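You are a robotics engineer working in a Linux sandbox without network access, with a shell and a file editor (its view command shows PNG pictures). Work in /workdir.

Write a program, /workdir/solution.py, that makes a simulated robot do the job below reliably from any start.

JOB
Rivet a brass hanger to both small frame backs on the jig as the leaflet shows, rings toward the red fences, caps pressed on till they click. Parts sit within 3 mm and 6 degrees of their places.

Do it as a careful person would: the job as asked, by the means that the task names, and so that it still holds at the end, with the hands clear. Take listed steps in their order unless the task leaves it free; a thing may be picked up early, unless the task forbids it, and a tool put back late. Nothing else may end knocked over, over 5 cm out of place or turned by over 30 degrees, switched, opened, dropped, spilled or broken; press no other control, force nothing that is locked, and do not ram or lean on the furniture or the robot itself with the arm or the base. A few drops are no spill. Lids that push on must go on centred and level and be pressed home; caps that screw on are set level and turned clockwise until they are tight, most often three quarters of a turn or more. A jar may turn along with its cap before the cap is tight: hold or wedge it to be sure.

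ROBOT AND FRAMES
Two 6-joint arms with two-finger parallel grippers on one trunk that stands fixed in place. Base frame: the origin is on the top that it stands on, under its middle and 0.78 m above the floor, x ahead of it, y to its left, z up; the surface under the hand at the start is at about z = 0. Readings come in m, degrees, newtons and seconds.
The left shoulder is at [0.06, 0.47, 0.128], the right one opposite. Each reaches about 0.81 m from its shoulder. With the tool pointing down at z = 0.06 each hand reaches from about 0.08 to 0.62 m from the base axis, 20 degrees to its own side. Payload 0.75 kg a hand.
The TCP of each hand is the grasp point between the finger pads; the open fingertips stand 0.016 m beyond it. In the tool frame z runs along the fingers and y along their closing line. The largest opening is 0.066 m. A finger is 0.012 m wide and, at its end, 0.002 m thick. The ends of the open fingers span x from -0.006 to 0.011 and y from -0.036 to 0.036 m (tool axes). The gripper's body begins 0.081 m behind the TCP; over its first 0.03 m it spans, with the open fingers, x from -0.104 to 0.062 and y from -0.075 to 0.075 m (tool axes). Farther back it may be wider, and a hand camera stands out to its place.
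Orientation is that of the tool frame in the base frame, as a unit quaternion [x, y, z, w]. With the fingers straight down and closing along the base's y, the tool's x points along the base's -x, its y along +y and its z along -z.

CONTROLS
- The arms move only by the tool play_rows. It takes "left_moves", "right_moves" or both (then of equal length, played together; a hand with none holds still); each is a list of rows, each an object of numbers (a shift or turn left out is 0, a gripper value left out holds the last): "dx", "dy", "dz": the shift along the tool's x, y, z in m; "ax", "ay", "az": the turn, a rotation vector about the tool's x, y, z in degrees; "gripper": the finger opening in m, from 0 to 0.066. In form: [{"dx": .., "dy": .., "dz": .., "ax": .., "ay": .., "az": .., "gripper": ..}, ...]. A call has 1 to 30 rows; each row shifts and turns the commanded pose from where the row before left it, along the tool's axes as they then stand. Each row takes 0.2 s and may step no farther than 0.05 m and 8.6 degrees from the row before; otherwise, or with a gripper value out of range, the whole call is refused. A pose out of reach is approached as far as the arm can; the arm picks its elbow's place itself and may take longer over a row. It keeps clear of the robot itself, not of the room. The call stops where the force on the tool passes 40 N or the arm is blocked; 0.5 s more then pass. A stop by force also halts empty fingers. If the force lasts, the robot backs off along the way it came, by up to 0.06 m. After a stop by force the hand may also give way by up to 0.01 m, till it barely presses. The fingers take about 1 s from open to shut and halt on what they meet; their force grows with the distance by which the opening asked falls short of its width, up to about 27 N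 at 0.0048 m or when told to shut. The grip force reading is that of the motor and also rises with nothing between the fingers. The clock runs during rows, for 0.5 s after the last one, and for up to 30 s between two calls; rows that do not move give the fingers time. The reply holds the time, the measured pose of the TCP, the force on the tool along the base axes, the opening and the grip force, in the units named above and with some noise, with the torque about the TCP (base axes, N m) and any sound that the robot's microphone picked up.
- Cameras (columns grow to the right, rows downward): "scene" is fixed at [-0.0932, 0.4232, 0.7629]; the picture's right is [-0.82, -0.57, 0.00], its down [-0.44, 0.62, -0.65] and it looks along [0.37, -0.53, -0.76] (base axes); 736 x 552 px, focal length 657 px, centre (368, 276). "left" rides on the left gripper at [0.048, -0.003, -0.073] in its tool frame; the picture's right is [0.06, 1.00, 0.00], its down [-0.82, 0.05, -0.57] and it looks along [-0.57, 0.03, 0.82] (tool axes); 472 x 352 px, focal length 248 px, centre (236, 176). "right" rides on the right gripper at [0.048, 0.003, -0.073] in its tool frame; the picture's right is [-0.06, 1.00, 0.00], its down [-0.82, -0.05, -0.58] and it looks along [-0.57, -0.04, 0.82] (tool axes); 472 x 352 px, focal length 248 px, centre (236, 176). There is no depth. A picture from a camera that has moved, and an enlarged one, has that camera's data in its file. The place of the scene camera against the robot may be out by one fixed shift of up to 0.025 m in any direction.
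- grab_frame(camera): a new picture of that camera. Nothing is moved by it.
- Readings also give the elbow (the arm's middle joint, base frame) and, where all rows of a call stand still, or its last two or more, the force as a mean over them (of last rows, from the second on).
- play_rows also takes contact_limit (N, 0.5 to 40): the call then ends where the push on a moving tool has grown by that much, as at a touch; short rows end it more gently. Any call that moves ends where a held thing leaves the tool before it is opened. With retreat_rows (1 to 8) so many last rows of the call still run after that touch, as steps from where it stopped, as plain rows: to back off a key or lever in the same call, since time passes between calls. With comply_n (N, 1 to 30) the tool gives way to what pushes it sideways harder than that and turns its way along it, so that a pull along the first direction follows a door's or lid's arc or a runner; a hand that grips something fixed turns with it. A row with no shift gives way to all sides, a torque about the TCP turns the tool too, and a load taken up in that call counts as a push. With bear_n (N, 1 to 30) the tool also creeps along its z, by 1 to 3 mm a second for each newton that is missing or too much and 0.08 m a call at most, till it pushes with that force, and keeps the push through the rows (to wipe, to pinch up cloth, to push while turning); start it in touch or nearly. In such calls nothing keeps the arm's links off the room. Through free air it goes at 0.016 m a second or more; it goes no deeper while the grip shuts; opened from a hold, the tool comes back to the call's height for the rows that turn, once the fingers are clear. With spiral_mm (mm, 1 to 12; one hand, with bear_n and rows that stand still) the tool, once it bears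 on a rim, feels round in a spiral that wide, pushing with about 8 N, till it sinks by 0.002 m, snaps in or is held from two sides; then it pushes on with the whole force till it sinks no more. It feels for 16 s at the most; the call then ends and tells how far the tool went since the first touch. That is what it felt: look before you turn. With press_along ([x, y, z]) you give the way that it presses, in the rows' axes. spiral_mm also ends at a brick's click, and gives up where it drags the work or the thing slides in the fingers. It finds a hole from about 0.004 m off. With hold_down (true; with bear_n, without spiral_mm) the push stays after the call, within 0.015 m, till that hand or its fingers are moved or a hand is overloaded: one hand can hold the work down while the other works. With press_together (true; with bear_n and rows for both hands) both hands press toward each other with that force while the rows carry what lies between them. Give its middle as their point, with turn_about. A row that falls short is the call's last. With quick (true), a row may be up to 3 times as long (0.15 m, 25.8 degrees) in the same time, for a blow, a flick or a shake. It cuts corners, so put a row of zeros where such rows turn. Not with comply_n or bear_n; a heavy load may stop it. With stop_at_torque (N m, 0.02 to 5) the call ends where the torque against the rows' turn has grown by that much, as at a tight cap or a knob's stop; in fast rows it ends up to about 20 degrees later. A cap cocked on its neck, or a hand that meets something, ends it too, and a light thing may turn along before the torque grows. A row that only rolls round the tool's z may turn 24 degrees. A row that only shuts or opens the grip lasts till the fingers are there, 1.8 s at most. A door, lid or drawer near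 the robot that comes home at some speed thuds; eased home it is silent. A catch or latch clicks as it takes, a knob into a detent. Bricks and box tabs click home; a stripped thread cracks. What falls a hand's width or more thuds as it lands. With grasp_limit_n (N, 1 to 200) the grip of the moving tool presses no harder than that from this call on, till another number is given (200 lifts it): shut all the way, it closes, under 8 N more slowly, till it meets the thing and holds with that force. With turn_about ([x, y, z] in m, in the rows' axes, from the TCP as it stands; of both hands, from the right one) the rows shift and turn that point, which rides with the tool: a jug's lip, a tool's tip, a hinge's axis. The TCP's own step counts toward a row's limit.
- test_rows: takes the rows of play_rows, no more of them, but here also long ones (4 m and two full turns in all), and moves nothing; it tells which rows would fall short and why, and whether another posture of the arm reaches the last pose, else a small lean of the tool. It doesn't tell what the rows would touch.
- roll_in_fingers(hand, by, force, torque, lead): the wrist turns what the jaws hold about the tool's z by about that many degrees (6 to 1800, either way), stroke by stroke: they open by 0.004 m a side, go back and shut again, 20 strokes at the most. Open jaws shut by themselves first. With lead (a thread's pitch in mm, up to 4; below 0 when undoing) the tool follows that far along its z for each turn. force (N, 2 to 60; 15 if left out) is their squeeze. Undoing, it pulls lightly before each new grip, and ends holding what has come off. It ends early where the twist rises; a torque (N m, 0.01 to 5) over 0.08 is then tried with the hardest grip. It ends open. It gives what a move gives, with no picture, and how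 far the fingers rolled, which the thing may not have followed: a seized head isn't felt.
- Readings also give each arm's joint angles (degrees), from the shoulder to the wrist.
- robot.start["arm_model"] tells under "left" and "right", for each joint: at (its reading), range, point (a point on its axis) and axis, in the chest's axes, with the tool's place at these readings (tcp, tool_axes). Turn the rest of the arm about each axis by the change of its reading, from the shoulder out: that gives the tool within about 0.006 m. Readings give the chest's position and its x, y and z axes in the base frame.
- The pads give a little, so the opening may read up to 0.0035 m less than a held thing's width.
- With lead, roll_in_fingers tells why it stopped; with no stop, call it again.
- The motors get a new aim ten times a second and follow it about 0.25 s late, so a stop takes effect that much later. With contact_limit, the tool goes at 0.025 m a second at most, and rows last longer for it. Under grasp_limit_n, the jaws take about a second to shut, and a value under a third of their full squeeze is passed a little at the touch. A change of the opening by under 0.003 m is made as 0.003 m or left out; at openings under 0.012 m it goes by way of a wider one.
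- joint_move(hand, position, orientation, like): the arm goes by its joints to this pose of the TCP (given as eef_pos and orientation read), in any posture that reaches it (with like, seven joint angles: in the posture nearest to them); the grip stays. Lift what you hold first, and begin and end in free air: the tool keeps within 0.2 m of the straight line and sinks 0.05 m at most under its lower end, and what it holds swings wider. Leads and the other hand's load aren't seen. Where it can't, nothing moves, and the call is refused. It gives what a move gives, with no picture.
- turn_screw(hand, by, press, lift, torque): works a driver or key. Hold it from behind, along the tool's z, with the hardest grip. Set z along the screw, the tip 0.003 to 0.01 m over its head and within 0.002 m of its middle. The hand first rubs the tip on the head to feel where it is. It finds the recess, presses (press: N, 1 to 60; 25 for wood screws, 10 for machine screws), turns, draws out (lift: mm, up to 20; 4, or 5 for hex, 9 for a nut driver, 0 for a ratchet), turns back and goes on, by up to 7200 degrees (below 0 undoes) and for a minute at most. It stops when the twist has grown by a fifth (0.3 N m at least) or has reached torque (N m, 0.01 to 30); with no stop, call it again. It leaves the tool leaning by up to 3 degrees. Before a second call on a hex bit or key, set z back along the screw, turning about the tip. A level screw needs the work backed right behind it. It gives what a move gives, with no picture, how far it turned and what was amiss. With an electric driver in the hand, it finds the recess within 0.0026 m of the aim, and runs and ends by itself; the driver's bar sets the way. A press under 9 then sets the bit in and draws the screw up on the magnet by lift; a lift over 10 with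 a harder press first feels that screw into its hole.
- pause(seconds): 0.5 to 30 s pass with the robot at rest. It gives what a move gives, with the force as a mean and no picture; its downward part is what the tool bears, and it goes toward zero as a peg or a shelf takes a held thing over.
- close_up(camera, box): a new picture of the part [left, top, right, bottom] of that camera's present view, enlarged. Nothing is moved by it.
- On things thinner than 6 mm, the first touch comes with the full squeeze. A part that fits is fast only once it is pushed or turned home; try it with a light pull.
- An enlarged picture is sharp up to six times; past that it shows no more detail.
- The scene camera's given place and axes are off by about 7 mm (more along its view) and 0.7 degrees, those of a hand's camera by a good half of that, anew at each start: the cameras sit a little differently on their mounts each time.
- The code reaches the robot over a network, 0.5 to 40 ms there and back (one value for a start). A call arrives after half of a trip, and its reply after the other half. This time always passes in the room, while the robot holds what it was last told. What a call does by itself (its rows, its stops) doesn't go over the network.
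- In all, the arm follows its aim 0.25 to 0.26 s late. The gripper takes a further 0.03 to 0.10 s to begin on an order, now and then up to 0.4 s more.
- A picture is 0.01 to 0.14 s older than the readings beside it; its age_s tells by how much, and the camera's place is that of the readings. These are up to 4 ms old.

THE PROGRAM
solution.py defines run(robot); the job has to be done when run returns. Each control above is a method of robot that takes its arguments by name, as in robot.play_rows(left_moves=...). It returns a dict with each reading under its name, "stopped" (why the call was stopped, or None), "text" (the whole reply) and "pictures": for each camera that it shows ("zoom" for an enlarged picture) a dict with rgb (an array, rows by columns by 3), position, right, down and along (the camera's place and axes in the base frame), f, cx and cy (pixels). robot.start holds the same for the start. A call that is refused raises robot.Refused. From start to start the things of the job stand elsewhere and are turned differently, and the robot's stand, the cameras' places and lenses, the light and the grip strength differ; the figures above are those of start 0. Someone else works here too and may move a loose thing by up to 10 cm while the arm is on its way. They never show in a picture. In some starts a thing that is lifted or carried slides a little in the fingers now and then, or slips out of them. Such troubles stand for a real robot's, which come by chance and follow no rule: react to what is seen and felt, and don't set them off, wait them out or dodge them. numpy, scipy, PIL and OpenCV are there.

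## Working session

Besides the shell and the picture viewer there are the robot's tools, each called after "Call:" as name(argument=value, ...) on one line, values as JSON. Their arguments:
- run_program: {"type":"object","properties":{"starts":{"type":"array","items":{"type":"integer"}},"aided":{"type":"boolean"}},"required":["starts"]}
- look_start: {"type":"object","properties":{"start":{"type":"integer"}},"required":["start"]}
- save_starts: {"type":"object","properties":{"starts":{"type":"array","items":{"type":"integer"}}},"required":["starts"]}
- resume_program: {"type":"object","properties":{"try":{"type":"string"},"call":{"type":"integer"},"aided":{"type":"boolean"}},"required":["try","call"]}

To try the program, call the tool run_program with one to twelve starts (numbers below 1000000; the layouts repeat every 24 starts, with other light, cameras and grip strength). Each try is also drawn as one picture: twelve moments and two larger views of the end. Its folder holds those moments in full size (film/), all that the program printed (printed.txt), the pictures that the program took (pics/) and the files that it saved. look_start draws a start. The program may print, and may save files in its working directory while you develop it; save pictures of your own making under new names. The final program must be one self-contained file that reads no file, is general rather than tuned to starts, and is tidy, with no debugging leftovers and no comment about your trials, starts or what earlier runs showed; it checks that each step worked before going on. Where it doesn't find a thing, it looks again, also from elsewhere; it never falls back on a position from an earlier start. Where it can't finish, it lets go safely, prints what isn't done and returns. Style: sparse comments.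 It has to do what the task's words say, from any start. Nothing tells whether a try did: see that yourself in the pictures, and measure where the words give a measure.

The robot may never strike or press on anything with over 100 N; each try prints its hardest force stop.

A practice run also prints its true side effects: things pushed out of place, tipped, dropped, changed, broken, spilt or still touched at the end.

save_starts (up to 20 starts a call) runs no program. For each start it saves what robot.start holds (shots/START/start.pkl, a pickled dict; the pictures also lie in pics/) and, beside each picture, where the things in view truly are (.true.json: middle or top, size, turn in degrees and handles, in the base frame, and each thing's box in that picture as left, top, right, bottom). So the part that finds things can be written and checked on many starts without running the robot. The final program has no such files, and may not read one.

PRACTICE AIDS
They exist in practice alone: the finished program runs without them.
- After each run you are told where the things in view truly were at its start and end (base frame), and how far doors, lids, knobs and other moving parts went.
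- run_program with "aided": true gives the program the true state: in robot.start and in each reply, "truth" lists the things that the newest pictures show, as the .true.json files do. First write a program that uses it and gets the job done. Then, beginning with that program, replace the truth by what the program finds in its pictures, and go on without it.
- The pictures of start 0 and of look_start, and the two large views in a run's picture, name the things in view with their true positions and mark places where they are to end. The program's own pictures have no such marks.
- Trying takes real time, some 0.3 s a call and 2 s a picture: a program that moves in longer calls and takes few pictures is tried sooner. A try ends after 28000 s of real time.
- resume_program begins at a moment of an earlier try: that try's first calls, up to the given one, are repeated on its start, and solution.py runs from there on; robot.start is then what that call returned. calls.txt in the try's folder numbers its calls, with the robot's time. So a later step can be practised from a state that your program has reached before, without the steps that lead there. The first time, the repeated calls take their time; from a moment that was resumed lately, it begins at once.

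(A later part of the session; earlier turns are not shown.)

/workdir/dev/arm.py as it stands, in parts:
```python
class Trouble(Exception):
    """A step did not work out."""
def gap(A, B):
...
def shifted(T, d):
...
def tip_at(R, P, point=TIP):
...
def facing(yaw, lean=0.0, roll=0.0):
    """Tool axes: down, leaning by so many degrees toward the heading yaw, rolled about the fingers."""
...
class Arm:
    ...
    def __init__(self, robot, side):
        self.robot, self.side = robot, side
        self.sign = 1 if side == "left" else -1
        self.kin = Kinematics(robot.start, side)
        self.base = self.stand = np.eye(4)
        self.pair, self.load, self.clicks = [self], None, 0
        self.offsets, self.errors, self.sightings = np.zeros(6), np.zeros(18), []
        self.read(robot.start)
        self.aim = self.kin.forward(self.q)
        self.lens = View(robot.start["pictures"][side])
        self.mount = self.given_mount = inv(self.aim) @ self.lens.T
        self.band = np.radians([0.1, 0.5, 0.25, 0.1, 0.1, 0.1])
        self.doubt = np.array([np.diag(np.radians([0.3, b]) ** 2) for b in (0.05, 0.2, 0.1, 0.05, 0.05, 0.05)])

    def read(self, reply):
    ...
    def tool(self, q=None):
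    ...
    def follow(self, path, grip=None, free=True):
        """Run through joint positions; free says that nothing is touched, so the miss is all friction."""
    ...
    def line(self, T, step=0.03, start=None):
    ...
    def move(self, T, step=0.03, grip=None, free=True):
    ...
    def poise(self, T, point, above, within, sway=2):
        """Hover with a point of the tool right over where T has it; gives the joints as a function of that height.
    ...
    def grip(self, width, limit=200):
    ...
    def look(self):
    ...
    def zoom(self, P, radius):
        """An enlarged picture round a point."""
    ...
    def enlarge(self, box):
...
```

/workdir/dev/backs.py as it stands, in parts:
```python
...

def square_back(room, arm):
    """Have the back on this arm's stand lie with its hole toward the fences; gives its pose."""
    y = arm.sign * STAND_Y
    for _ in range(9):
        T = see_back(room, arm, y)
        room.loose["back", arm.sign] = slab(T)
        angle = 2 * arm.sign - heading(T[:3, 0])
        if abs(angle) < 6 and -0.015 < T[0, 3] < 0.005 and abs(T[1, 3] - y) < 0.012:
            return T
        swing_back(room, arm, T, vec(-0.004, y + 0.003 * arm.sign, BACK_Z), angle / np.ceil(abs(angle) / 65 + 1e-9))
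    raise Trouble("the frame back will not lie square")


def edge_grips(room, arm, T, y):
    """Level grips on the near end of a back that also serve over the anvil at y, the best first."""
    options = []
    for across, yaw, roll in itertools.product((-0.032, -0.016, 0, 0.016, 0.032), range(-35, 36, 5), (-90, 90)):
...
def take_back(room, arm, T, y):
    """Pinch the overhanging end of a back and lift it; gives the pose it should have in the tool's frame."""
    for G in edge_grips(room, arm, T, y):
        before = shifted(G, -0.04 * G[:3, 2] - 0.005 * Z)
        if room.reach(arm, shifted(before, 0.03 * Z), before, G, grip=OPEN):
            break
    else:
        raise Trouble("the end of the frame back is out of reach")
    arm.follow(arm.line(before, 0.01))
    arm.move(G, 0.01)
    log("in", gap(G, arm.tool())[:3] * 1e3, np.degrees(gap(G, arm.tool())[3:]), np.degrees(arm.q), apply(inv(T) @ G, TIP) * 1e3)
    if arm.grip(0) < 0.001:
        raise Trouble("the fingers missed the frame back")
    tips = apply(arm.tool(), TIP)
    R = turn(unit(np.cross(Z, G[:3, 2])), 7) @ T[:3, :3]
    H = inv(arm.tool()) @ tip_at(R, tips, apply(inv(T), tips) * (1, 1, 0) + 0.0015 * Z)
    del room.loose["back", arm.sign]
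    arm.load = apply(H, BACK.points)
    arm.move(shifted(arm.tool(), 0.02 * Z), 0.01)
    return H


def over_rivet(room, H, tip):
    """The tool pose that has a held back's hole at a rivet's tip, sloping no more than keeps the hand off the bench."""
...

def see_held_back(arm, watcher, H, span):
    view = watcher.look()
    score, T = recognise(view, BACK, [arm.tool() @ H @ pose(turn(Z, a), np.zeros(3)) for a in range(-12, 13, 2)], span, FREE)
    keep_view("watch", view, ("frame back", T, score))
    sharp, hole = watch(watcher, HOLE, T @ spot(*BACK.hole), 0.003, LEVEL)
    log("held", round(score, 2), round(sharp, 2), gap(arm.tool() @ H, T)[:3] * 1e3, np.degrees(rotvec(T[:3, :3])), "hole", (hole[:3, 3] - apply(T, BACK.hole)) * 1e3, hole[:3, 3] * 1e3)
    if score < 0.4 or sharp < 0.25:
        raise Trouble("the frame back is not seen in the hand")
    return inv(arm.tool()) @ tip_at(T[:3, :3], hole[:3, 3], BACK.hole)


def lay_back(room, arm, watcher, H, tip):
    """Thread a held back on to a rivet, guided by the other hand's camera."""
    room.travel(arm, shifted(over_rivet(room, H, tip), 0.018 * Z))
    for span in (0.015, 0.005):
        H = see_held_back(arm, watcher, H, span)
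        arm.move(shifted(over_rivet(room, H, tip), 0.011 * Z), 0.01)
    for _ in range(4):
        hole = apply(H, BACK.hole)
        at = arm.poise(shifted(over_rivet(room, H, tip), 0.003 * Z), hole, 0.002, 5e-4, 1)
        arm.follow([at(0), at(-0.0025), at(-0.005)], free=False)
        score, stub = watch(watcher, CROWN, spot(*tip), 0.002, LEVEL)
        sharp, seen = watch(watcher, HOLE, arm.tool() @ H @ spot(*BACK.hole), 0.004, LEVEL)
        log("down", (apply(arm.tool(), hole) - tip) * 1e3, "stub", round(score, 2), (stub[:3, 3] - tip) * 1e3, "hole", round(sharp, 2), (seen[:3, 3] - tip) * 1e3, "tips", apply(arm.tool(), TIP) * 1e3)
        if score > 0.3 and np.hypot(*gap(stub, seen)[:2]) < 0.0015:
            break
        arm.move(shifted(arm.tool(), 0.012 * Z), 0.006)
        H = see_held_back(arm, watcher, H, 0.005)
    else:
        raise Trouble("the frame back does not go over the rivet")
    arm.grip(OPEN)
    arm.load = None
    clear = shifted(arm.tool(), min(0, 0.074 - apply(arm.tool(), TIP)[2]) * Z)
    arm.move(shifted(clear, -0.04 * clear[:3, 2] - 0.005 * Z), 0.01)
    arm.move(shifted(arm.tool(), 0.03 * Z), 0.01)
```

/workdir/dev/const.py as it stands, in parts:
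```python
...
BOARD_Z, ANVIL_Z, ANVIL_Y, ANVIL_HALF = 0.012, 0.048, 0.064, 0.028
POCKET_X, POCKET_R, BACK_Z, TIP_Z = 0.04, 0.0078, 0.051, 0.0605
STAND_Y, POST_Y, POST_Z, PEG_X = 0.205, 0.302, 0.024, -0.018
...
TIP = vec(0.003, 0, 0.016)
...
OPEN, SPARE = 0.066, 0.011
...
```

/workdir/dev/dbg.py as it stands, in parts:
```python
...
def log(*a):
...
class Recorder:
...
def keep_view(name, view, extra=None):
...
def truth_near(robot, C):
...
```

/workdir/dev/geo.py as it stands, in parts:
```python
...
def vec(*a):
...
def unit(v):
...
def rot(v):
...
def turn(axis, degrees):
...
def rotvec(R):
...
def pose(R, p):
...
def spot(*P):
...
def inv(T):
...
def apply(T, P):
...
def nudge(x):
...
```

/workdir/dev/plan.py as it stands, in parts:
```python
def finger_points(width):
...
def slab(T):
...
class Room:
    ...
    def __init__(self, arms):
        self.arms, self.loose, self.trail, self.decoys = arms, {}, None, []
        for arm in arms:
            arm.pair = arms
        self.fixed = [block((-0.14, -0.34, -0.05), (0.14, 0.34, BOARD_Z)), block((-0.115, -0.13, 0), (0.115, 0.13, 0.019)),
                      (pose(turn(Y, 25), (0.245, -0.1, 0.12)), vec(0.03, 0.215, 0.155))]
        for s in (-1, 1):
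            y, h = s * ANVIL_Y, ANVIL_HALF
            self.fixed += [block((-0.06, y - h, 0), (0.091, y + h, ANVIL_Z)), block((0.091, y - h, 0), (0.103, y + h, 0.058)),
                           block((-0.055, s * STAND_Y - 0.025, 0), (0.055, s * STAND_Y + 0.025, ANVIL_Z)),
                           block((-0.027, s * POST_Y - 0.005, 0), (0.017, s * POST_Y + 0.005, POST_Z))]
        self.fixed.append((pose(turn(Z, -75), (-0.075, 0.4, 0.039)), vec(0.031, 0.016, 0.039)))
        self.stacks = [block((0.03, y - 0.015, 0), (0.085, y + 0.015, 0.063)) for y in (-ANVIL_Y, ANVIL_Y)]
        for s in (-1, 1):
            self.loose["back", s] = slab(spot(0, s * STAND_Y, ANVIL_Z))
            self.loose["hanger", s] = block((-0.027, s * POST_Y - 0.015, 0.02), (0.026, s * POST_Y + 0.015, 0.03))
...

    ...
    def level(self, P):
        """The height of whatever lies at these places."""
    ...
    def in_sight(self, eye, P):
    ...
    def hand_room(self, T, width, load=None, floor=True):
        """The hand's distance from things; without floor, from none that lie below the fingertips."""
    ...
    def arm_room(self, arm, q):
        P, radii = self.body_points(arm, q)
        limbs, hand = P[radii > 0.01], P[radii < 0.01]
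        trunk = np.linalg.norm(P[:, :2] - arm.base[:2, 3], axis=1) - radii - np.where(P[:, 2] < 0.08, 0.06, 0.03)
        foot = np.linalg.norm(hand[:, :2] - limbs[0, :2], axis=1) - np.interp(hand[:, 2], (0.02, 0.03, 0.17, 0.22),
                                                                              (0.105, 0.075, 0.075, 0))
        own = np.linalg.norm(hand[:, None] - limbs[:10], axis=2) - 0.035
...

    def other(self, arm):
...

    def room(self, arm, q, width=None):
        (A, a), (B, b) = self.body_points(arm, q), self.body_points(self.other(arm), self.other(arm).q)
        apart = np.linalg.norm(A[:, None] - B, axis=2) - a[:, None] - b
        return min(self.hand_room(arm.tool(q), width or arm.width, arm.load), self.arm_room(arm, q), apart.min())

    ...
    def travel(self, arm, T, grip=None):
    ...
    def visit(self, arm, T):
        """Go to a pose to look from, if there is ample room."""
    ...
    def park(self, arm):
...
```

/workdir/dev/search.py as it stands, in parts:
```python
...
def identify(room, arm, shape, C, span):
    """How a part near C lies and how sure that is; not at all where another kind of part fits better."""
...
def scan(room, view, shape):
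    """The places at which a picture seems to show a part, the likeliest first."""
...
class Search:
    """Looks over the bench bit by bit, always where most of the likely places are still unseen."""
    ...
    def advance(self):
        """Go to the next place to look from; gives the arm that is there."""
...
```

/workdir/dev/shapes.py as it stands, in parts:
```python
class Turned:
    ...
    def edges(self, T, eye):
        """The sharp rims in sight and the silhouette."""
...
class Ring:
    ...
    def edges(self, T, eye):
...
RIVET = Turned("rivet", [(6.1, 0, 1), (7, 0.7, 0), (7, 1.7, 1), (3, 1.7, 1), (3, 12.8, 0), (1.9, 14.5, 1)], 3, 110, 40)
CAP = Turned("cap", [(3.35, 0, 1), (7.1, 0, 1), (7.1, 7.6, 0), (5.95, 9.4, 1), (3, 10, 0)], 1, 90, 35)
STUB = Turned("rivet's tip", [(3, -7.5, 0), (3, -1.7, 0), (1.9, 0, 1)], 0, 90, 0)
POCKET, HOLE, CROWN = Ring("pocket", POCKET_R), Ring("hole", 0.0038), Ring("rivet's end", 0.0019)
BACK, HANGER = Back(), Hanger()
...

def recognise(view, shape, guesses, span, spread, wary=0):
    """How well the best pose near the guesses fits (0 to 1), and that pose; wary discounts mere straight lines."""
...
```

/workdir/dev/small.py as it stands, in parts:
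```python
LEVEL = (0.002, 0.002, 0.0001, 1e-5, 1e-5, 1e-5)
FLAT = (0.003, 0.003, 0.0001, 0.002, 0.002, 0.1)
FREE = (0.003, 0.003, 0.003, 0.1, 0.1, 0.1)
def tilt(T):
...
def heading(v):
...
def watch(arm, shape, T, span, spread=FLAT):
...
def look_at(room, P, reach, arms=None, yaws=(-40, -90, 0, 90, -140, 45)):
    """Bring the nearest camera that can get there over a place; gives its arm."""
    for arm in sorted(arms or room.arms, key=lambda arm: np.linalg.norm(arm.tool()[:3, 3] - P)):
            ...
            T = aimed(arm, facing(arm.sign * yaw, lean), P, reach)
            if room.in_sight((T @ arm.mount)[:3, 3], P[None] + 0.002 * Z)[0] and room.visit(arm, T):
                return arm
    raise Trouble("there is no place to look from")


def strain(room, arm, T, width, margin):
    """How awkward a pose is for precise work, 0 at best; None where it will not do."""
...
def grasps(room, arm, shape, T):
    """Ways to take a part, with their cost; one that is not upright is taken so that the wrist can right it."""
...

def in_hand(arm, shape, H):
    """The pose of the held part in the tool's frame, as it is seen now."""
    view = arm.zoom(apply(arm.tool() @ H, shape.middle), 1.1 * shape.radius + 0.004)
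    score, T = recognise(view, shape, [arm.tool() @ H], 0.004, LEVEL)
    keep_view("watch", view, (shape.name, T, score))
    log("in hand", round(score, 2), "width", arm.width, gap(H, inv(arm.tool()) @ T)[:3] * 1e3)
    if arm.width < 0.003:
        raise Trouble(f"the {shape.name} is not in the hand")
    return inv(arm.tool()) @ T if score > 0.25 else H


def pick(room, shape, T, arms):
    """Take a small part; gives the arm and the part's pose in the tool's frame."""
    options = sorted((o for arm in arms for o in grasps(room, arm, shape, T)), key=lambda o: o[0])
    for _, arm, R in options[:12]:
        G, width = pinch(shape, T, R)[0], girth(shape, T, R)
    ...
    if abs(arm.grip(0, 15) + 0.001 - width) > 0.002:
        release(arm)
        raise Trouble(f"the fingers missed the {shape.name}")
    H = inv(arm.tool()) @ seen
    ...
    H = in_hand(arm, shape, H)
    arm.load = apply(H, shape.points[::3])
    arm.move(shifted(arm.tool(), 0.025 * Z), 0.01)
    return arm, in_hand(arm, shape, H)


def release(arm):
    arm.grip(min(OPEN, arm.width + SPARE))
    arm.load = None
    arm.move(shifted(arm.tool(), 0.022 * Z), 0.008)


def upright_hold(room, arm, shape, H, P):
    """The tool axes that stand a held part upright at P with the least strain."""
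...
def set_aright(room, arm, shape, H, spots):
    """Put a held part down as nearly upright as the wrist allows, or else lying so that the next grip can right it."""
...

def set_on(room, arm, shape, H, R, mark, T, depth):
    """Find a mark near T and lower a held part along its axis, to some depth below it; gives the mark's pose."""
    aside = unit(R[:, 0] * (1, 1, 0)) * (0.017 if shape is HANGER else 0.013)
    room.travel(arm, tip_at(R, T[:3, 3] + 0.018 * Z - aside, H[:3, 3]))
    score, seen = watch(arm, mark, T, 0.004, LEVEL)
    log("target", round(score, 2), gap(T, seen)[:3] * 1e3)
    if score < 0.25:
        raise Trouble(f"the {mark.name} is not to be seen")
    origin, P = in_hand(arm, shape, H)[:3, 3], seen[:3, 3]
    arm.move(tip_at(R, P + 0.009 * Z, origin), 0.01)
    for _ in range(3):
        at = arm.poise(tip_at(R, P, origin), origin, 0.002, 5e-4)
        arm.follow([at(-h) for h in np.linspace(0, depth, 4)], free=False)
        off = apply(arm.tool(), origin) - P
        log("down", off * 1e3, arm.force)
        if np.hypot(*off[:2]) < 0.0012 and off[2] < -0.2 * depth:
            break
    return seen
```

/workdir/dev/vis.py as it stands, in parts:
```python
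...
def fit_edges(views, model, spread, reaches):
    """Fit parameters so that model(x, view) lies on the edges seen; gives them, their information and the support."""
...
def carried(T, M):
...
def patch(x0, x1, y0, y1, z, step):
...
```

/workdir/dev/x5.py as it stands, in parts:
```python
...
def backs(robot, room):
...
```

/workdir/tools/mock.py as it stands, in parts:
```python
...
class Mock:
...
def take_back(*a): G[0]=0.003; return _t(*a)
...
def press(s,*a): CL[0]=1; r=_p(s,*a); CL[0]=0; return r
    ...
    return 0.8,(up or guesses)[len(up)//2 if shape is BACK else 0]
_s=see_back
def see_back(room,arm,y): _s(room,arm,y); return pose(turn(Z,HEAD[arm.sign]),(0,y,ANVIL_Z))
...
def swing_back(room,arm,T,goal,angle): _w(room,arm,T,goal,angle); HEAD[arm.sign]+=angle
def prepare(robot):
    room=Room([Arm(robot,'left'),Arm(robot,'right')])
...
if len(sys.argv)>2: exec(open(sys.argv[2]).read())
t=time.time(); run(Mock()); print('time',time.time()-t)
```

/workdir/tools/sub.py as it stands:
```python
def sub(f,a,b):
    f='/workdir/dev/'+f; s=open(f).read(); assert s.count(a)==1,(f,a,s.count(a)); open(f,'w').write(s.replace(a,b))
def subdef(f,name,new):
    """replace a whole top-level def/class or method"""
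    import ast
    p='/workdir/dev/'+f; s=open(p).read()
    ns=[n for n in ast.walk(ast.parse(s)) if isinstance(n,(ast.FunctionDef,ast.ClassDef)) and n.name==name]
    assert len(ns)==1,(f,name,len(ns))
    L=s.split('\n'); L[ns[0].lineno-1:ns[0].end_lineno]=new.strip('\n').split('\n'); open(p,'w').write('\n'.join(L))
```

View /tmp/a.png

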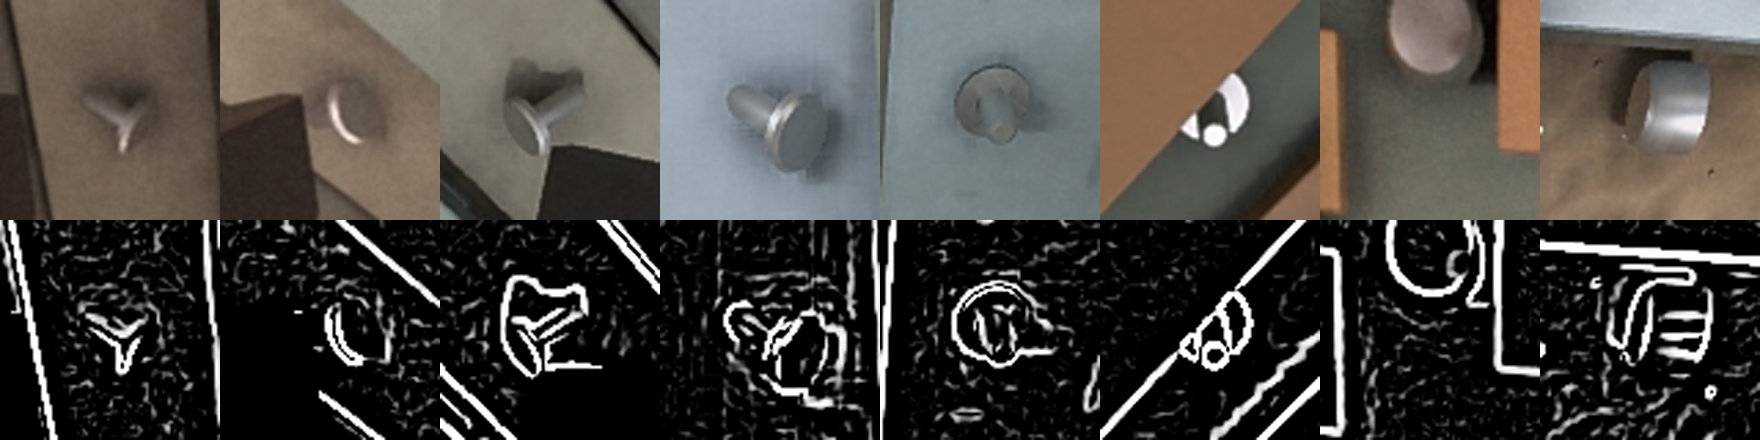

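```bash
cd /workdir; python3 - <<'E'
exec(open('/workdir/tools/sub.py').read())
subdef('search.py','find','''
    def confirm(self, shape, C):
        """The pose of the part near C as seen from close by, or None."""
        for reach in (0.13, 0.18):
            try:
                score, T = identify(self.room, look_at(self.room, C, reach), shape, C, 0.008)
            except Trouble:
                continue
            if score > 0.25:
                return T
        return None

    def find(self, shape, skip):
        """The pose of a part, other than one at the places to skip (middle and radius)."""
        for k in range(24):
            arm = self.advance()
            log("survey", arm.side, (arm.tool() @ arm.mount)[:3, 3] * 1e3, round(heading(-arm.tool()[:3, 0])))
            w, h = arm.lens.size * 0.53
            views = [arm.enlarge((x, 0, x + w, h)) for x in (0, arm.lens.size[0] - w)]
            places = sorted((p for view in views for p in scan(self.room, view, shape)), key=lambda p: -p[0])
            places = [C for _, C in places if all(np.hypot(*(C - P)[:2]) > r for P, r in skip)]
            fits = []
            for C in places[:7]:
                fits.append(identify(self.room, arm, shape, C, 0.005))
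                if fits[-1][0] > 0.33:
                    break
            score, T = max(fits, key=lambda f: f[0], default=(0, None))
            if score > max(0.16, 0.22 - 0.02 * k):
                C = apply(T, shape.middle)
                closer = self.confirm(shape, C)
                if closer is not None or score > 0.4:
                    return T if closer is None else closer
                skip = skip + [(C, 0.004)]
        raise Trouble(f"no {shape.name} is to be found")
''')
sub('search.py','*= 0.03','*= 0.08')
sub('arm.py','self.pair, self.load, self.clicks','self.pair, self.held, self.clicks')
sub('plan.py','''        return min(self.hand_room(arm.tool(q), width or arm.width, arm.load), self.arm_room(arm, q), apart.min())''',
'''        load = apply(arm.held[1], arm.held[0].points[::2]) if arm.held else None
        return min(self.hand_room(arm.tool(q), arm.width, load), self.arm_room(arm, q), apart.min())''')
sub('plan.py','def room(self, arm, q, width=None):','def room(self, arm, q):')
sub('plan.py','self.trail, self.decoys = arms, {}, None, []','self.trail, self.misses = arms, {}, None, []')
subdef('small.py','in_hand','''
def in_hand(arm, shape, H):
    """The pose of the held part in the tool's frame, as it is seen now."""
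    if arm.width < 0.003:
        raise Trouble(f"the {shape.name} has left the hand")
    view = arm.zoom(apply(arm.tool() @ H, shape.middle), 1.1 * shape.radius + 0.004)
    score, T = recognise(view, shape, [arm.tool() @ H], 0.004, LEVEL)
    keep_view("watch", view, (shape.name, T, score))
    log("in hand", round(score, 2), arm.width, gap(H, inv(arm.tool()) @ T)[:3] * 1e3, diagnose(arm, view, shape, T))
    arm.held = shape, inv(arm.tool()) @ T if score > 0.25 else H
    return arm.held[1]
''')
sub('small.py','''def pick(room, shape, T, arms):
    """Take a small part; gives the arm and the part's pose in the tool's frame."""
    options = sorted((o for arm in arms for o in grasps(room, arm, shape, T)), key=lambda o: o[0])
    for _, arm, R in options[:12]:''','''def pick(room, shape, T, side):
    """Take a small part, rather with the hand of this side; gives the arm and the part's pose in the tool's frame."""
    options = [o for arm in room.arms for o in grasps(room, arm, shape, T)]
    options.sort(key=lambda o: o[0] + (o[1].sign != side) * (1 if side > 0 else 8))
    for _, arm, R in options[:30]:''')
sub('small.py','''        release(arm)
        raise Trouble(f"the fingers missed the {shape.name}")''','''        log("width", arm.width)
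        release(arm)
        room.misses.append(apply(seen, shape.middle))
        raise Trouble(f"the fingers missed the {shape.name}")''')
sub('small.py','''    arm.load = apply(H, shape.points[::3])
''','')
sub('small.py','    arm.load = None\n','    arm.held = None\n')
subdef('small.py','set_on','''
def set_on(room, arm, shape, H, R, mark, T, depth):
    """Find a mark near T, lower a held part along its axis to some depth below it, and let go."""
    aside = unit(R[:, 0] * (1, 1, 0)) * (0.017 if shape is HANGER else 0.013)
    room.travel(arm, tip_at(R, T[:3, 3] + 0.018 * Z - aside, H[:3, 3]))
    score, seen = watch(arm, mark, T, 0.004, LEVEL)
    log("target", round(score, 2), gap(T, seen)[:3] * 1e3)
    if score < 0.25:
        raise Trouble(f"the {mark.name} is not to be seen")
    P = room.trail = seen[:3, 3]
    for _ in range(4):
        H = in_hand(arm, shape, H)
        origin = H[:3, 3]
        arm.move(tip_at(R, P + 0.009 * Z, origin), 0.01)
        at = arm.poise(tip_at(R, P, origin), origin, 0.002, 5e-4)
        arm.follow([at(-h) for h in np.linspace(0, depth, 4)], free=False)
        off = apply(arm.tool(), origin) - P
        slid = np.linalg.norm(in_hand(arm, shape, H)[:3, 3] - origin)
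        log("down", off * 1e3, round(slid * 1e3, 1), arm.force)
        if np.hypot(*off[:2]) < 0.0015 and (mark is POCKET or off[2] + 1.5 * slid < -0.5 * depth):
            return release(arm)
        if mark is STUB:
            score, resting = watch(arm, shape, pose(R @ H[:3, :3], P), 0.005, LEVEL)
            H = inv(arm.tool()) @ resting if score > 0.25 else H
        arm.move(shifted(arm.tool(), 0.01 * Z), 0.005)
    raise Trouble(f"the {shape.name} does not go on")
''')
subdef('backs.py','see_back','''
def fit_outline(arm, view, T):
    """Refine the pose of a back by its outline in a whole view and its hole in an enlarged one; gives how clear the hole is."""
    near = arm.zoom(apply(T, BACK.hole), 0.02)
    sharp, hole = recognise(near, HOLE, [T @ spot(*BACK.hole)], 0.007, LEVEL)
    keep_view("watch", near, ("hole", hole, sharp))
    T, rim = tip_at(T[:3, :3], hole[:3, 3], BACK.hole), HOLE.edges(spot(*BACK.hole), None)
    for final, reaches in ((False, (10, 8, 6, 4, 3)), (True, (3, 2, 2))):
        sides = BACK.edges(np.eye(4), apply(inv(T), view.T[:3, 3]), final)
        model = lambda x, v: carried(T @ nudge(x), sides if v is view else rim)
        T = T @ nudge(fit_edges([view, near], model, (0.005, 0.005, 0.005, 0.05, 0.1, 0.1), reaches)[0])
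    keep_view("watch", view, ("frame back", T, sharp))
    return sharp, T


def see_back(room, arm):
    """The pose of this side's back, which lies near where it last was; its hole tells the ends apart."""
    x, y = room.loose["back", arm.sign][0][:2, 3]
    look_at(room, vec(x, y, BACK_Z), 0.27, [arm], (-90, -60, 90))
    view = arm.look()
    places = patch(x - 0.02, x + 0.02, y - 0.02, y + 0.02, ANVIL_Z, 0.015)
    score, T = recognise(view, BACK, [pose(turn(Z, a), P) for a in range(0, 180, 4) for P in places], 0.008, FLAT)
    keep_view("watch", view, ("frame back", T, score))
    ends = [T, T @ pose(turn(Z, 180), np.zeros(3))]
    holes = [watch(arm, HOLE, E @ spot(*BACK.hole), 0.002 if on_stand(T, arm.sign) else 0.008, LEVEL)[0] for E in ends]
    T = ends[np.argmax(holes)]
    log("back", round(score, 2), np.round(holes, 2), T[:3, 3] * 1e3, round(heading(T[:3, 0]), 1))
    if score < 0.25 or max(holes) < 0.25:
        raise Trouble("the frame back is not to be seen")
    T = T if on_stand(T, arm.sign) else fit_outline(arm, view, T)[1]
    room.loose["back", arm.sign] = slab(T)
    return T


def on_stand(T, side):
    return abs(T[0, 3]) < 0.05 and abs(T[1, 3] - side * STAND_Y) < 0.025
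''')
subdef('backs.py','square_back','''
def square_back(room, arm):
    """Have this side's back lie on its stand with its hole toward the fences; gives its pose."""
    y = arm.sign * STAND_Y
    for _ in range(9):
        T = see_back(room, arm)
        angle = 2 * arm.sign - heading(T[:3, 0])
        if not on_stand(T, arm.sign):
            take_back(room, arm, T, y)
            return_back(room, arm)
        elif abs(angle) < 6 and -0.015 < T[0, 3] < 0.005 and abs(T[1, 3] - y) < 0.012:
            return T
        else:
            swing_back(room, arm, T, vec(-0.004, y + 0.003 * arm.sign, BACK_Z), angle / np.ceil(abs(angle) / 65 + 1e-9))
    raise Trouble("the frame back will not lie square")
''')
sub('backs.py','''    arm.load = apply(H, BACK.points)
    arm.move(shifted(arm.tool(), 0.02 * Z), 0.01)
    return H
''','''    arm.held = BACK, H
    arm.move(shifted(arm.tool(), 0.02 * Z), 0.01)
''')
sub('backs.py','''lift it; gives the pose it should have in the tool's frame."""''','''lift it."""''')
sub('backs.py','''    R = turn(unit(np.cross(Z, G[:3, 2])), 7) @ T[:3, :3]''','''    R = rot(np.cross(T[:3, 2], arm.tool()[:3, 1] * np.sign(G[2, 1]))) @ T[:3, :3]''')
subdef('backs.py','see_held_back','''
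def see_held_back(arm, watcher, span):
    view, T = watcher.look(), arm.tool() @ arm.held[1]
    score, T = recognise(view, BACK, [T @ pose(turn(Z, a), np.zeros(3)) for a in range(-12, 13, 2)], span, FREE)
    sharp, T = fit_outline(watcher, view, T)
    log("held", round(score, 2), round(sharp, 2), gap(arm.tool() @ arm.held[1], T)[:3] * 1e3, np.degrees(rotvec(T[:3, :3])), "hole", apply(T, BACK.hole) * 1e3)
    if score < 0.35 or sharp < 0.25:
        raise Trouble("the frame back is not seen in the hand")
    arm.held = BACK, inv(arm.tool()) @ T
    return arm.held[1]


def let_down(room, arm):
    """Open, so that the end of the back sinks on the lower finger, and draw away."""
    T = arm.tool() @ arm.held[1]
    room.loose["back", arm.sign] = slab(pose(turn(Z, heading(T[:3, 0])), vec(*T[:2, 3], ANVIL_Z)))
    arm.grip(OPEN)
    arm.held = None
    clear = shifted(arm.tool(), min(0, 0.074 - apply(arm.tool(), TIP)[2]) * Z)
    arm.move(shifted(clear, -0.04 * clear[:3, 2] - 0.005 * Z), 0.01)
    arm.move(shifted(arm.tool(), 0.03 * Z), 0.01)


def return_back(room, arm):
    G = over_rivet(room, arm.held[1], vec(POCKET_X - 0.004, arm.sign * STAND_Y, TIP_Z))
    room.travel(arm, shifted(G, 0.018 * Z))
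    arm.follow(arm.line(G, 0.006), free=False)
    let_down(room, arm)
''')
subdef('backs.py','lay_back','''
def lay_back(room, arm, watcher, tip):
    """Thread a held back on to a rivet, guided by the other hand's camera."""
    aim = vec(min(tip[0], POCKET_X) - 0.0002, *tip[1:])
    room.travel(arm, shifted(over_rivet(room, arm.held[1], aim), 0.018 * Z))
    for k in range(5):
        H = see_held_back(arm, watcher, 0.015)
        arm.move(shifted(over_rivet(room, H, aim), 0.011 * Z), 0.01)
        if k == 0:
            continue
        at = arm.poise(shifted(over_rivet(room, H, aim), 0.003 * Z), apply(H, BACK.hole), 0.002, 5e-4, 1)
        arm.follow([at(0), at(-0.0025), at(-0.005)], free=False)
        score, stub = watch(watcher, CROWN, spot(*tip), 0.002, LEVEL)
        sharp, seen = watch(watcher, HOLE, arm.tool() @ H @ spot(*BACK.hole), 0.004, LEVEL)
        log("down", (apply(arm.tool() @ H, BACK.hole) - tip) * 1e3, "stub", round(score, 2), (stub[:3, 3] - tip) * 1e3, "hole", round(sharp, 2), (seen[:3, 3] - tip) * 1e3)
        if min(score, sharp) > 0.4 and np.hypot(*gap(stub, seen)[:2]) < 0.0017:
            return let_down(room, arm)
        arm.move(shifted(arm.tool(), 0.012 * Z), 0.006)
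    raise Trouble("the frame back does not go over the rivet")
''')
sub('plan.py','''np.interp(hand[:, 2], (0.02, 0.03, 0.17, 0.22),
                                                                              (0.105, 0.075, 0.075, 0))''','''np.interp(hand[:, 2], (0.1, 0.17, 0.22), (0.105, 0.08, 0))''')
E
cat >> dev/dbg.py <<'E'


def diagnose(arm, view, shape, T):
    score, F = recognise(view, shape, [T], 0.003, FREE)
    return f"free {score:.2f} {gap(T, F)[:3] * 1e3} {np.degrees(gap(T, F)[3:]).round()} {truth_near(arm.robot, apply(T, shape.middle))} z{apply(T, shape.middle)[2] * 1e3:.0f}"
E
cat > dev/job.py <<'E'


def station(side, z):
    return spot(POCKET_X, side * ANVIL_Y, z)


def turning_spots(room, side):
    """Level places on the stands and anvils within reach of a hand that can serve this side."""
    P = np.array([(x, y, 0) for x, y in ((0, STAND_Y), (-0.025, ANVIL_Y), (-0.025, -ANVIL_Y), (0, -STAND_Y))])
    P[:, 2] = room.level(P)
    return P[int(side < 0):]


def seek(room, shape, side):
    """Find a part: round the place where it was lost, or else beginning on this side of the jig."""
    skip = [(station(-side, 0)[:3, 3], 0.035)] + [(vec(0, -side * POST_Y, 0), 0.02)] * (shape is HANGER)
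    skip += [(P, 0.006) for P in room.misses if sum(np.linalg.norm(P - Q) < 0.004 for Q in room.misses) > 2]
    if room.trail is None:
        search = Search(room, vec(0.11 if shape is CAP else -0.06, 0.24 * side), vec(0.08, 0.13))
    else:
        search = Search(room, room.trail, 0.06)
    return search.find(shape, skip)


def fetch(room, shape, side, P):
    """Get a small part into a hand that can stand it upright at P; gives the arm, its pose there and the tool's axes."""
    T = seek(room, shape, side)
    for _ in range(5):
        room.trail = apply(T, shape.middle)
        log("found", room.trail * 1e3, round(tilt(T)))
        arm, H = pick(room, shape, T, side)
        R = upright_hold(room, arm, shape, H, P)
        if R is not None:
            return arm, H, R
        room.trail = apply(set_aright(room, arm, shape, H, turning_spots(room, side)), shape.middle)
        score, T = identify(room, look_at(room, room.trail, 0.13), shape, room.trail, 0.012)
        if score < 0.2:
            T = seek(room, shape, side)
    raise Trouble(f"the {shape.name} will not stand upright")


def inspect(room, shape, T, spread):
    """Look closely at a part that should be at T; gives how well it fits, its pose and how far off it is."""
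    score, seen = watch(look_at(room, apply(T, shape.middle), 0.14), shape, T, 0.004, spread)
    log("inspect", shape.name, round(score, 2), gap(T, seen)[:3] * 1e3, np.degrees(rotvec(seen[:3, :3])))
    return score, seen, np.hypot(*gap(T, seen)[:2])


def set_rivet(room, side):
    rim = station(side, ANVIL_Z)
    arm, H, R = fetch(room, RIVET, side, rim[:3, 3])
    set_on(room, arm, RIVET, H, R, POCKET, rim, 0.003)


def rivet_is_set(room, side):
    score, T, off = inspect(room, RIVET, station(side, ANVIL_Z - 0.002), (0.002, 0.002, 0.0003, 0.15, 0.15, 1e-5))
    return score > 0.35 and off < 0.0025 and tilt(T) < 4


def set_back(room, side):
    arm, watcher = room.arms[::side]
    T = square_back(room, arm)
    look_at(room, vec(0.01, side * ANVIL_Y, TIP_Z), 0.24, [watcher], (-90, -60, -120))
    sight_jig(watcher, False, room.in_sight)
    score, tip = watch(watcher, STUB, station(side, TIP_Z), 0.003, LEVEL)
    log("tip", round(score, 2), tip[:3, 3] * 1e3)
    if score < 0.3 and not rivet_is_set(room, side):
        carry_out(room, side, set_rivet, rivet_is_set)
    if score < 0.3:
        raise Trouble("the rivet is not to be seen in its pocket")
    take_back(room, arm, T, side * ANVIL_Y)
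    lay_back(room, arm, watcher, tip[:3, 3])


def back_is_set(room, side):
    home = spot(0, side * ANVIL_Y, ANVIL_Z)
    arm = look_at(room, home[:3, 3], 0.25, yaws=(-90, -60, -120))
    view = arm.look()
    score, T = recognise(view, BACK, [home], 0.005, FREE)
    sharp, tip = watch(arm, CROWN, station(side, TIP_Z), 0.003, LEVEL)
    log("inspect back", round(score, 2), gap(home, T)[:3] * 1e3, np.degrees(rotvec(T[:3, :3])), round(sharp, 2), tip[:3, 3] * 1e3)
    return min(score, sharp) > 0.4 and np.linalg.norm(gap(home, T)[:3]) < 0.006 and tilt(T) < 2.8


def set_hanger(room, side):
    post, tip = spot(PEG_X, side * POST_Y, POST_Z), station(side, TIP_Z)
    score, T, _ = inspect(room, HANGER, post, FLAT)
    room.loose.pop(("hanger", side), None)
    if score < 0.35:
        room.trail = post[:3, 3] if room.trail is None else room.trail
        T = seek(room, HANGER, side)
    room.trail = apply(T, HANGER.middle)
    arm, H = pick(room, HANGER, T, side)
    R = upright_hold(room, arm, HANGER, H, tip[:3, 3])
    if R is None:
        raise Trouble("the hanger cannot be brought to the rivet in this grip")
    set_on(room, arm, HANGER, H, R, STUB, tip, 0.0062)


def hanger_is_set(room, side):
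    score, T, off = inspect(room, HANGER, station(side, BACK_Z), FREE)
    return score > 0.35 and off < 0.003 and T[2, 3] < BACK_Z + 0.004 and tilt(T) < 8 and abs(heading(T[:3, 0])) < 8


def set_cap(room, side):
    tip = station(side, TIP_Z)
    arm, H, R = fetch(room, CAP, side, tip[:3, 3] - 0.006 * Z)
    room.clicks[side] = arm.clicks
    set_on(room, arm, CAP, H, R, STUB, tip, 0.007)


def see_cap(room, side):
    """The top of the cap on this side's rivet, or None."""
    score, T, off = inspect(room, CAP, station(side, TIP_Z - 0.0065), (0.002, 0.002, 0.0005, 0.05, 0.05, 1e-5))
    return apply(T, (0, 0, 0.01)) if score > 0.3 and off < 0.003 and tilt(T) < 12 else None


def cap_is_set(room, side):
    return see_cap(room, side) is not None


def press_cap(room, side):
    """Bear on the cap with the shut fingertips, harder step by step, till it clicks."""
    top = see_cap(room, side)
    if top is None:
        carry_out(room, side, set_cap, cap_is_set)
        raise Trouble("the cap was not on its rivet")
    arm = min(room.arms[side < 0:], key=lambda arm: np.linalg.norm(arm.tool()[:3, 3] - top))
    options = [(strain(room, arm, tip_at(facing(yaw), top), 0, 0), yaw) for yaw in range(0, 360, 30)]
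    for _, yaw in sorted(o for o in options if o[0] is not None):
        G = tip_at(facing(yaw), top)
        room.park(room.other(arm))
        if room.reach(arm, shifted(G, 0.015 * Z), G, grip=0):
            break
    else:
        raise Trouble("the cap cannot be pressed")
    at = arm.poise(G, TIP, 0.002, 6e-4)
    arm.follow([at(0), at(-0.002)], free=False)
    for force in (8, 14, 19, 24, 28, 32, 34):
        if arm.clicks > room.clicks[side] or arm.press(TIP, force):
            break
        log("press", force, (apply(arm.tool(), TIP) - top) * 1e3, arm.force)
    arm.move(shifted(arm.tool(), 0.025 * Z), 0.008)


def cap_is_home(room, side):
    return room.arms[0].clicks > room.clicks[side] and cap_is_set(room, side)


def put_down(room, arm):
    """Set down what a hand holds, on a level place if there is a way to one."""
    shape, H = arm.held
    if shape is BACK:
        return return_back(room, arm)
    lowest = np.vstack([apply(arm.tool() @ H, shape.points), apply(arm.tool(), finger_points(arm.width))])[:, 2].min()
    foot = vec(*apply(arm.tool() @ H, shape.middle)[:2], lowest - 0.001)
    for P in sorted(turning_spots(room, 1), key=lambda P: np.linalg.norm(P - foot)):
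        G = shifted(arm.tool(), P - foot)
        if room.reach(arm, shifted(G, 0.015 * Z), G):
            room.trail = P
            arm.follow(arm.line(G, 0.005), free=False)
            break
    release(arm)


def recover(room):
    """After a mishap: note where a part was lost or set it down, and get the hands free."""
    for arm in room.arms:
        try:
            if arm.held:
                T = arm.tool() @ arm.held[1]
                room.trail = T[:3, 3]
                if arm.held[0] is BACK:
                    room.loose["back", arm.sign] = slab(spot(*T[:2, 3], ANVIL_Z))
                if arm.grip(0, 15) > 0.001:
                    room.loose.pop(("back", arm.sign)) if arm.held[0] is BACK else None
                    put_down(room, arm)
            arm.held = None
            if room.hand_room(arm.tool(), arm.width) < 0.015:
                release(arm)
        except Trouble as trouble:
            print(trouble)
            arm.held = None
            arm.grip(min(OPEN, arm.width + SPARE))


def carry_out(room, side, action, check):
    """Repeat an action till it is seen to have worked."""
    room.trail = None
    for _ in range(6):
        log("-----", action.__name__, side)
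        for stage in (action, check):
            try:
                if stage(room, side) and stage is check:
                    return True
            except Trouble as trouble:
                print(trouble)
                log("TROUBLE", trouble, [f.name for f in traceback.extract_tb(trouble.__traceback__)][1:])
                recover(room)
    return False


STEPS = (((-1, 1), [("rivet in its pocket", set_rivet, rivet_is_set)]),
         ((1, -1), [("frame back on the rivet", set_back, back_is_set)]),
         ((1, -1), [("hanger on the rivet", set_hanger, hanger_is_set)]),
         ((-1, 1), [("cap on the rivet", set_cap, cap_is_set), ("cap pressed home", press_cap, cap_is_home)]))


def run(robot):
    robot = Recorder(robot)
    room, undone = prepare(robot), {1: [], -1: []}
    for sides, steps in STEPS:
        for side, (name, action, check) in itertools.product(sides, steps):
            if undone[side] or not carry_out(room, side, action, check):
                undone[side].append(name)
    for arm in room.arms:
        if undone[arm.sign]:
            print(f"Not done on the {arm.side}: {', '.join(undone[arm.sign])}.")
        room.park(arm)
    log("END", undone)
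E
python3 - <<'E'
exec(open('/workdir/tools/sub.py').read())
sub('plan.py','self.arms, self.loose, self.trail, self.misses = arms, {}, None, []','self.arms, self.loose, self.trail, self.misses, self.clicks = arms, {}, None, [], {}')
E
python3 - <<'E'
s=open('/workdir/tools/mock.py').read()
a=s.index('def recognise'); b=s.index('def prepare')
s=s[:a]+'''def recognise(view,shape,guesses,span,spread=None,wary=0):
    up=[T for T in guesses if T[2,2]>.99]
    return 0.8,(up or guesses)[len(up)//2 if shape is BACK else 0]
fit_outline=lambda arm,view,T:(0.9,T)
sight_jig=lambda *a:True
diagnose=lambda *a:''
USED=[]
def seek(room,shape,side):
    jig=vec(JX,-0.06,0); l=[o for o in TR if o['name']=={'rivet':'press rivet','cap':'rivet cap'}[shape.name] and o['centre'] not in USED]
    o=max(l,key=lambda o:side*o['centre'][1]) if l else dict(centre=jig+(-0.1 if shape is RIVET else 0.11,side*0.27,0.019),tilt=0,yaw=0)
    USED.append(list(o['centre'])); P=o['centre']-jig; P[2]=0.012 if P[2]>0.012 else 0 if P[2]>0.003 else -0.007
    return shifted(shape.resting(turn(Z,o['yaw'])@turn(Y,0 if o['tilt']<20 else 180 if o['tilt']>160 else shape.lying)),P)
_s=see_back
def see_back(room,arm): _s(room,arm); T=pose(turn(Z,HEAD[arm.sign]),(0,arm.sign*STAND_Y,ANVIL_Z)); room.loose['back',arm.sign]=slab(T); return T
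_w=swing_back
def swing_back(room,arm,T,goal,angle): _w(room,arm,T,goal,angle); HEAD[arm.sign]+=angle
'''+s[b:]
s=s.replace("t=time.time(); run(Mock())","t=time.time(); M=Mock(); TR=M.start['truth']; run(M)")
open('/workdir/tools/mock.py','w').write(s)
E
cat > tools/mk.sh <<'E'
#!/bin/bash
cd /workdir/dev; cat geo.py const.py dbg.py arm.py vis.py shapes.py plan.py setup.py small.py search.py backs.py job.py "$@" > ../solution.py; python3 -m py_compile ../solution.py
E
tools/mk.sh; OMP_NUM_THREADS=1 python3 tools/mock.py 7 2>&1 | tail; grep "\-----\|TROUBLE\|END\|\] in \[" /tmp/mock/log.txt | cut -c1-200
```

```text
there is no place to look from
there is no place to look from
there is no place to look from
there is no place to look from
there is no place to look from
there is no place to look from
there is no place to look from
Not done on the left: frame back on the rivet, hanger on the rivet, cap on the rivet, cap pressed home.
Not done on the right: frame back on the rivet, hanger on the rivet, cap on the rivet, cap pressed home.
time 33.96484708786011
[4] ----- set_rivet -1
[26] ----- set_rivet 1
[50] ----- set_back 1
[65] in [ 0.   -0.01 -0.02] [ 0.  0. -0.] [  86.49   17.76  152.36 -117.12   78.36  -98.88] [-70.  32.  26.]
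[80] TROUBLE there is no place to look from ['back_is_set', 'look_at']
[80] ----- set_back 1
[98] in [ 0.   -0.01 -0.02] [ 0.  0. -0.] [  86.49   17.76  152.36 -117.12   78.36  -98.88] [-70.  32.  26.]
[113] TROUBLE there is no place to look from ['back_is_set', 'look_at']
[113] ----- set_back 1
[131] in [ 0.   -0.01 -0.02] [ 0.  0. -0.] [  86.49   17.76  152.36 -117.12   78.36  -98.88] [-70.  32.  26.]
[146] TROUBLE there is no place to look from ['back_is_set', 'look_at']
[146] ----- set_back 1
[164] in [ 0.   -0.01 -0.02] [ 0.  0. -0.] [  86.49   17.76  152.36 -117.12   78.36  -98.88] [-70.  32.  26.]
[179] TROUBLE there is no place to look from ['back_is_set', 'look_at']
[179] ----- set_back 1
[197] in [ 0.   -0.01 -0.02] [ 0.  0. -0.] [  86.49   17.76  152.36 -117.12   78.36  -98.88] [-70.  32.  26.]
[212] TROUBLE there is no place to look from ['back_is_set', 'look_at']
[212] ----- set_back 1
[230] in [ 0.   -0.01 -0.02] [ 0.  0. -0.] [  86.49   17.76  152.36 -117.12   78.36  -98.88] [-70.  32.  26.]
[245] TROUBLE there is no place to look from ['back_is_set', 'look_at']
[245] ----- set_back -1
[294] in [0.   0.02 0.01] [0.01 0.   0.  ] [ 92.76  16.28 159.14 -94.62  82.61  85.36] [-70. -16.  26.]
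[309] TROUBLE there is no place to look from ['back_is_set', 'look_at']
[309] ----- set_back -1
[326] in [0.   0.02 0.01] [0.01 0.   0.  ] [ 92.76  16.28 159.14 -94.62  82.61  85.36] [-70. -16.  26.]
[341] TROUBLE there is no place to look from ['back_is_set', 'look_at']
[341] ----- set_back -1
[358] in [0.   0.02 0.01] [0.01 0.   0.  ] [ 92.76  16.28 159.14 -94.62  82.61  85.36] [-70. -16.  26.]
[373] TROUBLE there is no place to look from ['back_is_set', 'look_at']
[373] ----- set_back -1
[390] in [0.   0.02 0.01] [0.01 0.   0.  ] [ 92.76  16.28 159.14 -94.62  82.61  85.36] [-70. -16.  26.]
[405] TROUBLE there is no place to look from ['back_is_set', 'look_at']
[405] ----- set_back -1
[422] in [0.   0.02 0.01] [0.01 0.   0.  ] [ 92.76  16.28 159.14 -94.62  82.61  85.36] [-70. -16.  26.]
[437] TROUBLE there is no place to look from ['back_is_set', 'look_at']
[437] ----- set_back -1
[454] in [0.   0.02 0.01] [0.01 0.   0.  ] [ 92.76  16.28 159.14 -94.62  82.61  85.36] [-70. -16.  26.]
[469] TROUBLE there is no place to look from ['back_is_set', 'look_at']
[474] END {1: ['frame back on the rivet', 'hanger on the rivet', 'cap on the rivet', 'cap pressed home'], -1: ['frame back on the rivet', 'hanger on the rivet', 'cap on the rivet', 'cap pressed home']
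```

```bash
cd /workdir; python3 - <<'E'
exec(open('/workdir/tools/sub.py').read())
sub('job.py','look_at(room, home[:3, 3], 0.25,','look_at(room, vec(0, side * ANVIL_Y, BACK_Z), 0.25,')
sub('small.py','''    """Bring the nearest camera that can get there over a place; gives its arm."""''','''    """Bring the nearest camera that can get there to a fresh view of a place; gives its arm."""''')
sub('small.py','''            if room.in_sight((T @ arm.mount)[:3, 3], P[None] + 0.002 * Z)[0] and room.visit(arm, T):
''','''            fresh = np.linalg.norm(gap(arm.tool(), T)[3:]) > 0.1
            if fresh and room.in_sight((T @ arm.mount)[:3, 3], P[None] + 0.002 * Z)[0] and room.visit(arm, T):
''')
sub('job.py','''        for stage in (action, check):
''','''        for stage in (action, check, check):
''')
sub('job.py','"""Repeat an action till it is seen to have worked."""','"""Repeat an action till it is seen to have worked, from one side or another."""')
E
tools/mk.sh; export OMP_NUM_THREADS=1; python3 tools/mock.py 7 2>&1 | tail -5; grep "\-----\|TROUBLE\|END\|\] in \[" /tmp/mock/log.txt | cut -c1-200; for s in 0 20; do python3 tools/mock.py $s 2>&1 | tail -5; grep "TROUBLE\|END\|\] in \[" /tmp/mock/log.txt | cut -c1-200; done
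```

```text
there is no place to look from
there is no place to look from
time 24.208924293518066
[4] ----- set_rivet -1
[26] ----- set_rivet 1
[50] ----- set_back 1
[65] in [ 0.   -0.01 -0.02] [ 0.  0. -0.] [  86.49   17.76  152.36 -117.12   78.36  -98.88] [-70.  32.  26.]
[87] ----- set_back -1
[135] in [0.   0.02 0.01] [0.01 0.   0.  ] [ 92.76  16.28 159.14 -94.62  82.61  85.36] [-70. -16.  26.]
[156] ----- set_hanger 1
[156] TROUBLE there is no place to look from ['set_hanger', 'inspect', 'look_at']
[160] ----- set_hanger -1
[160] TROUBLE there is no place to look from ['set_hanger', 'inspect', 'look_at']
[164] ----- set_cap -1
[186] ----- press_cap -1
[198] ----- set_cap 1
[224] ----- press_cap 1
[238] END {1: [], -1: []}
there is no place to look from
there is no place to look from
time 55.80299234390259
[105] in [ 0.   -0.01 -0.02] [ 0. -0. -0.] [ 101.81   18.9   148.    -96.44   81.31 -103.15] [-70.  32.  26.]
[175] in [ 0.01 -0.01  0.01] [0. 0. 0.] [ 104.41   19.81  145.21  -72.43   87.39 -104.42] [-70.  16.  26.]
[197] TROUBLE there is no place to look from ['set_hanger', 'inspect', 'look_at']
[200] TROUBLE there is no place to look from ['set_hanger', 'inspect', 'look_at']
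[275] END {1: [], -1: []}
there is no place to look from
there is no place to look from
time 46.01958775520325
[67] in [ 0.   -0.01 -0.02] [ 0. -0. -0.] [ 101.74   18.98  148.02  -96.52   81.31 -103.07] [-70.  32.  26.]
[137] in [ 0.   -0.01  0.01] [0. 0. 0.] [ 104.41   19.9   145.17  -72.43   87.37 -104.37] [-70.  16.  26.]
[159] TROUBLE there is no place to look from ['set_hanger', 'inspect', 'look_at']
[162] TROUBLE there is no place to look from ['set_hanger', 'inspect', 'look_at']
[262] END {1: [], -1: []}
```

```bash
cd /workdir; python3 - <<'E'
exec(open('/workdir/tools/sub.py').read())
sub('job.py','''    score, T, _ = inspect(room, HANGER, post, FLAT)
    room.loose.pop(("hanger", side), None)
''','''    room.loose.pop(("hanger", side), None)
    score, T, _ = inspect(room, HANGER, post, FLAT)
''')
E
tools/mk.sh; export OMP_NUM_THREADS=1; for s in 3 11 17; do python3 tools/mock.py $s 2>&1 | tail -5; grep "TROUBLE\|END" /tmp/mock/log.txt | cut -c1-200; done
```

```text
time 44.97722768783569
[306] END {1: [], -1: []}
time 58.130868673324585
[324] END {1: [], -1: []}
time 44.583762407302856
[304] END {1: [], -1: []}
```

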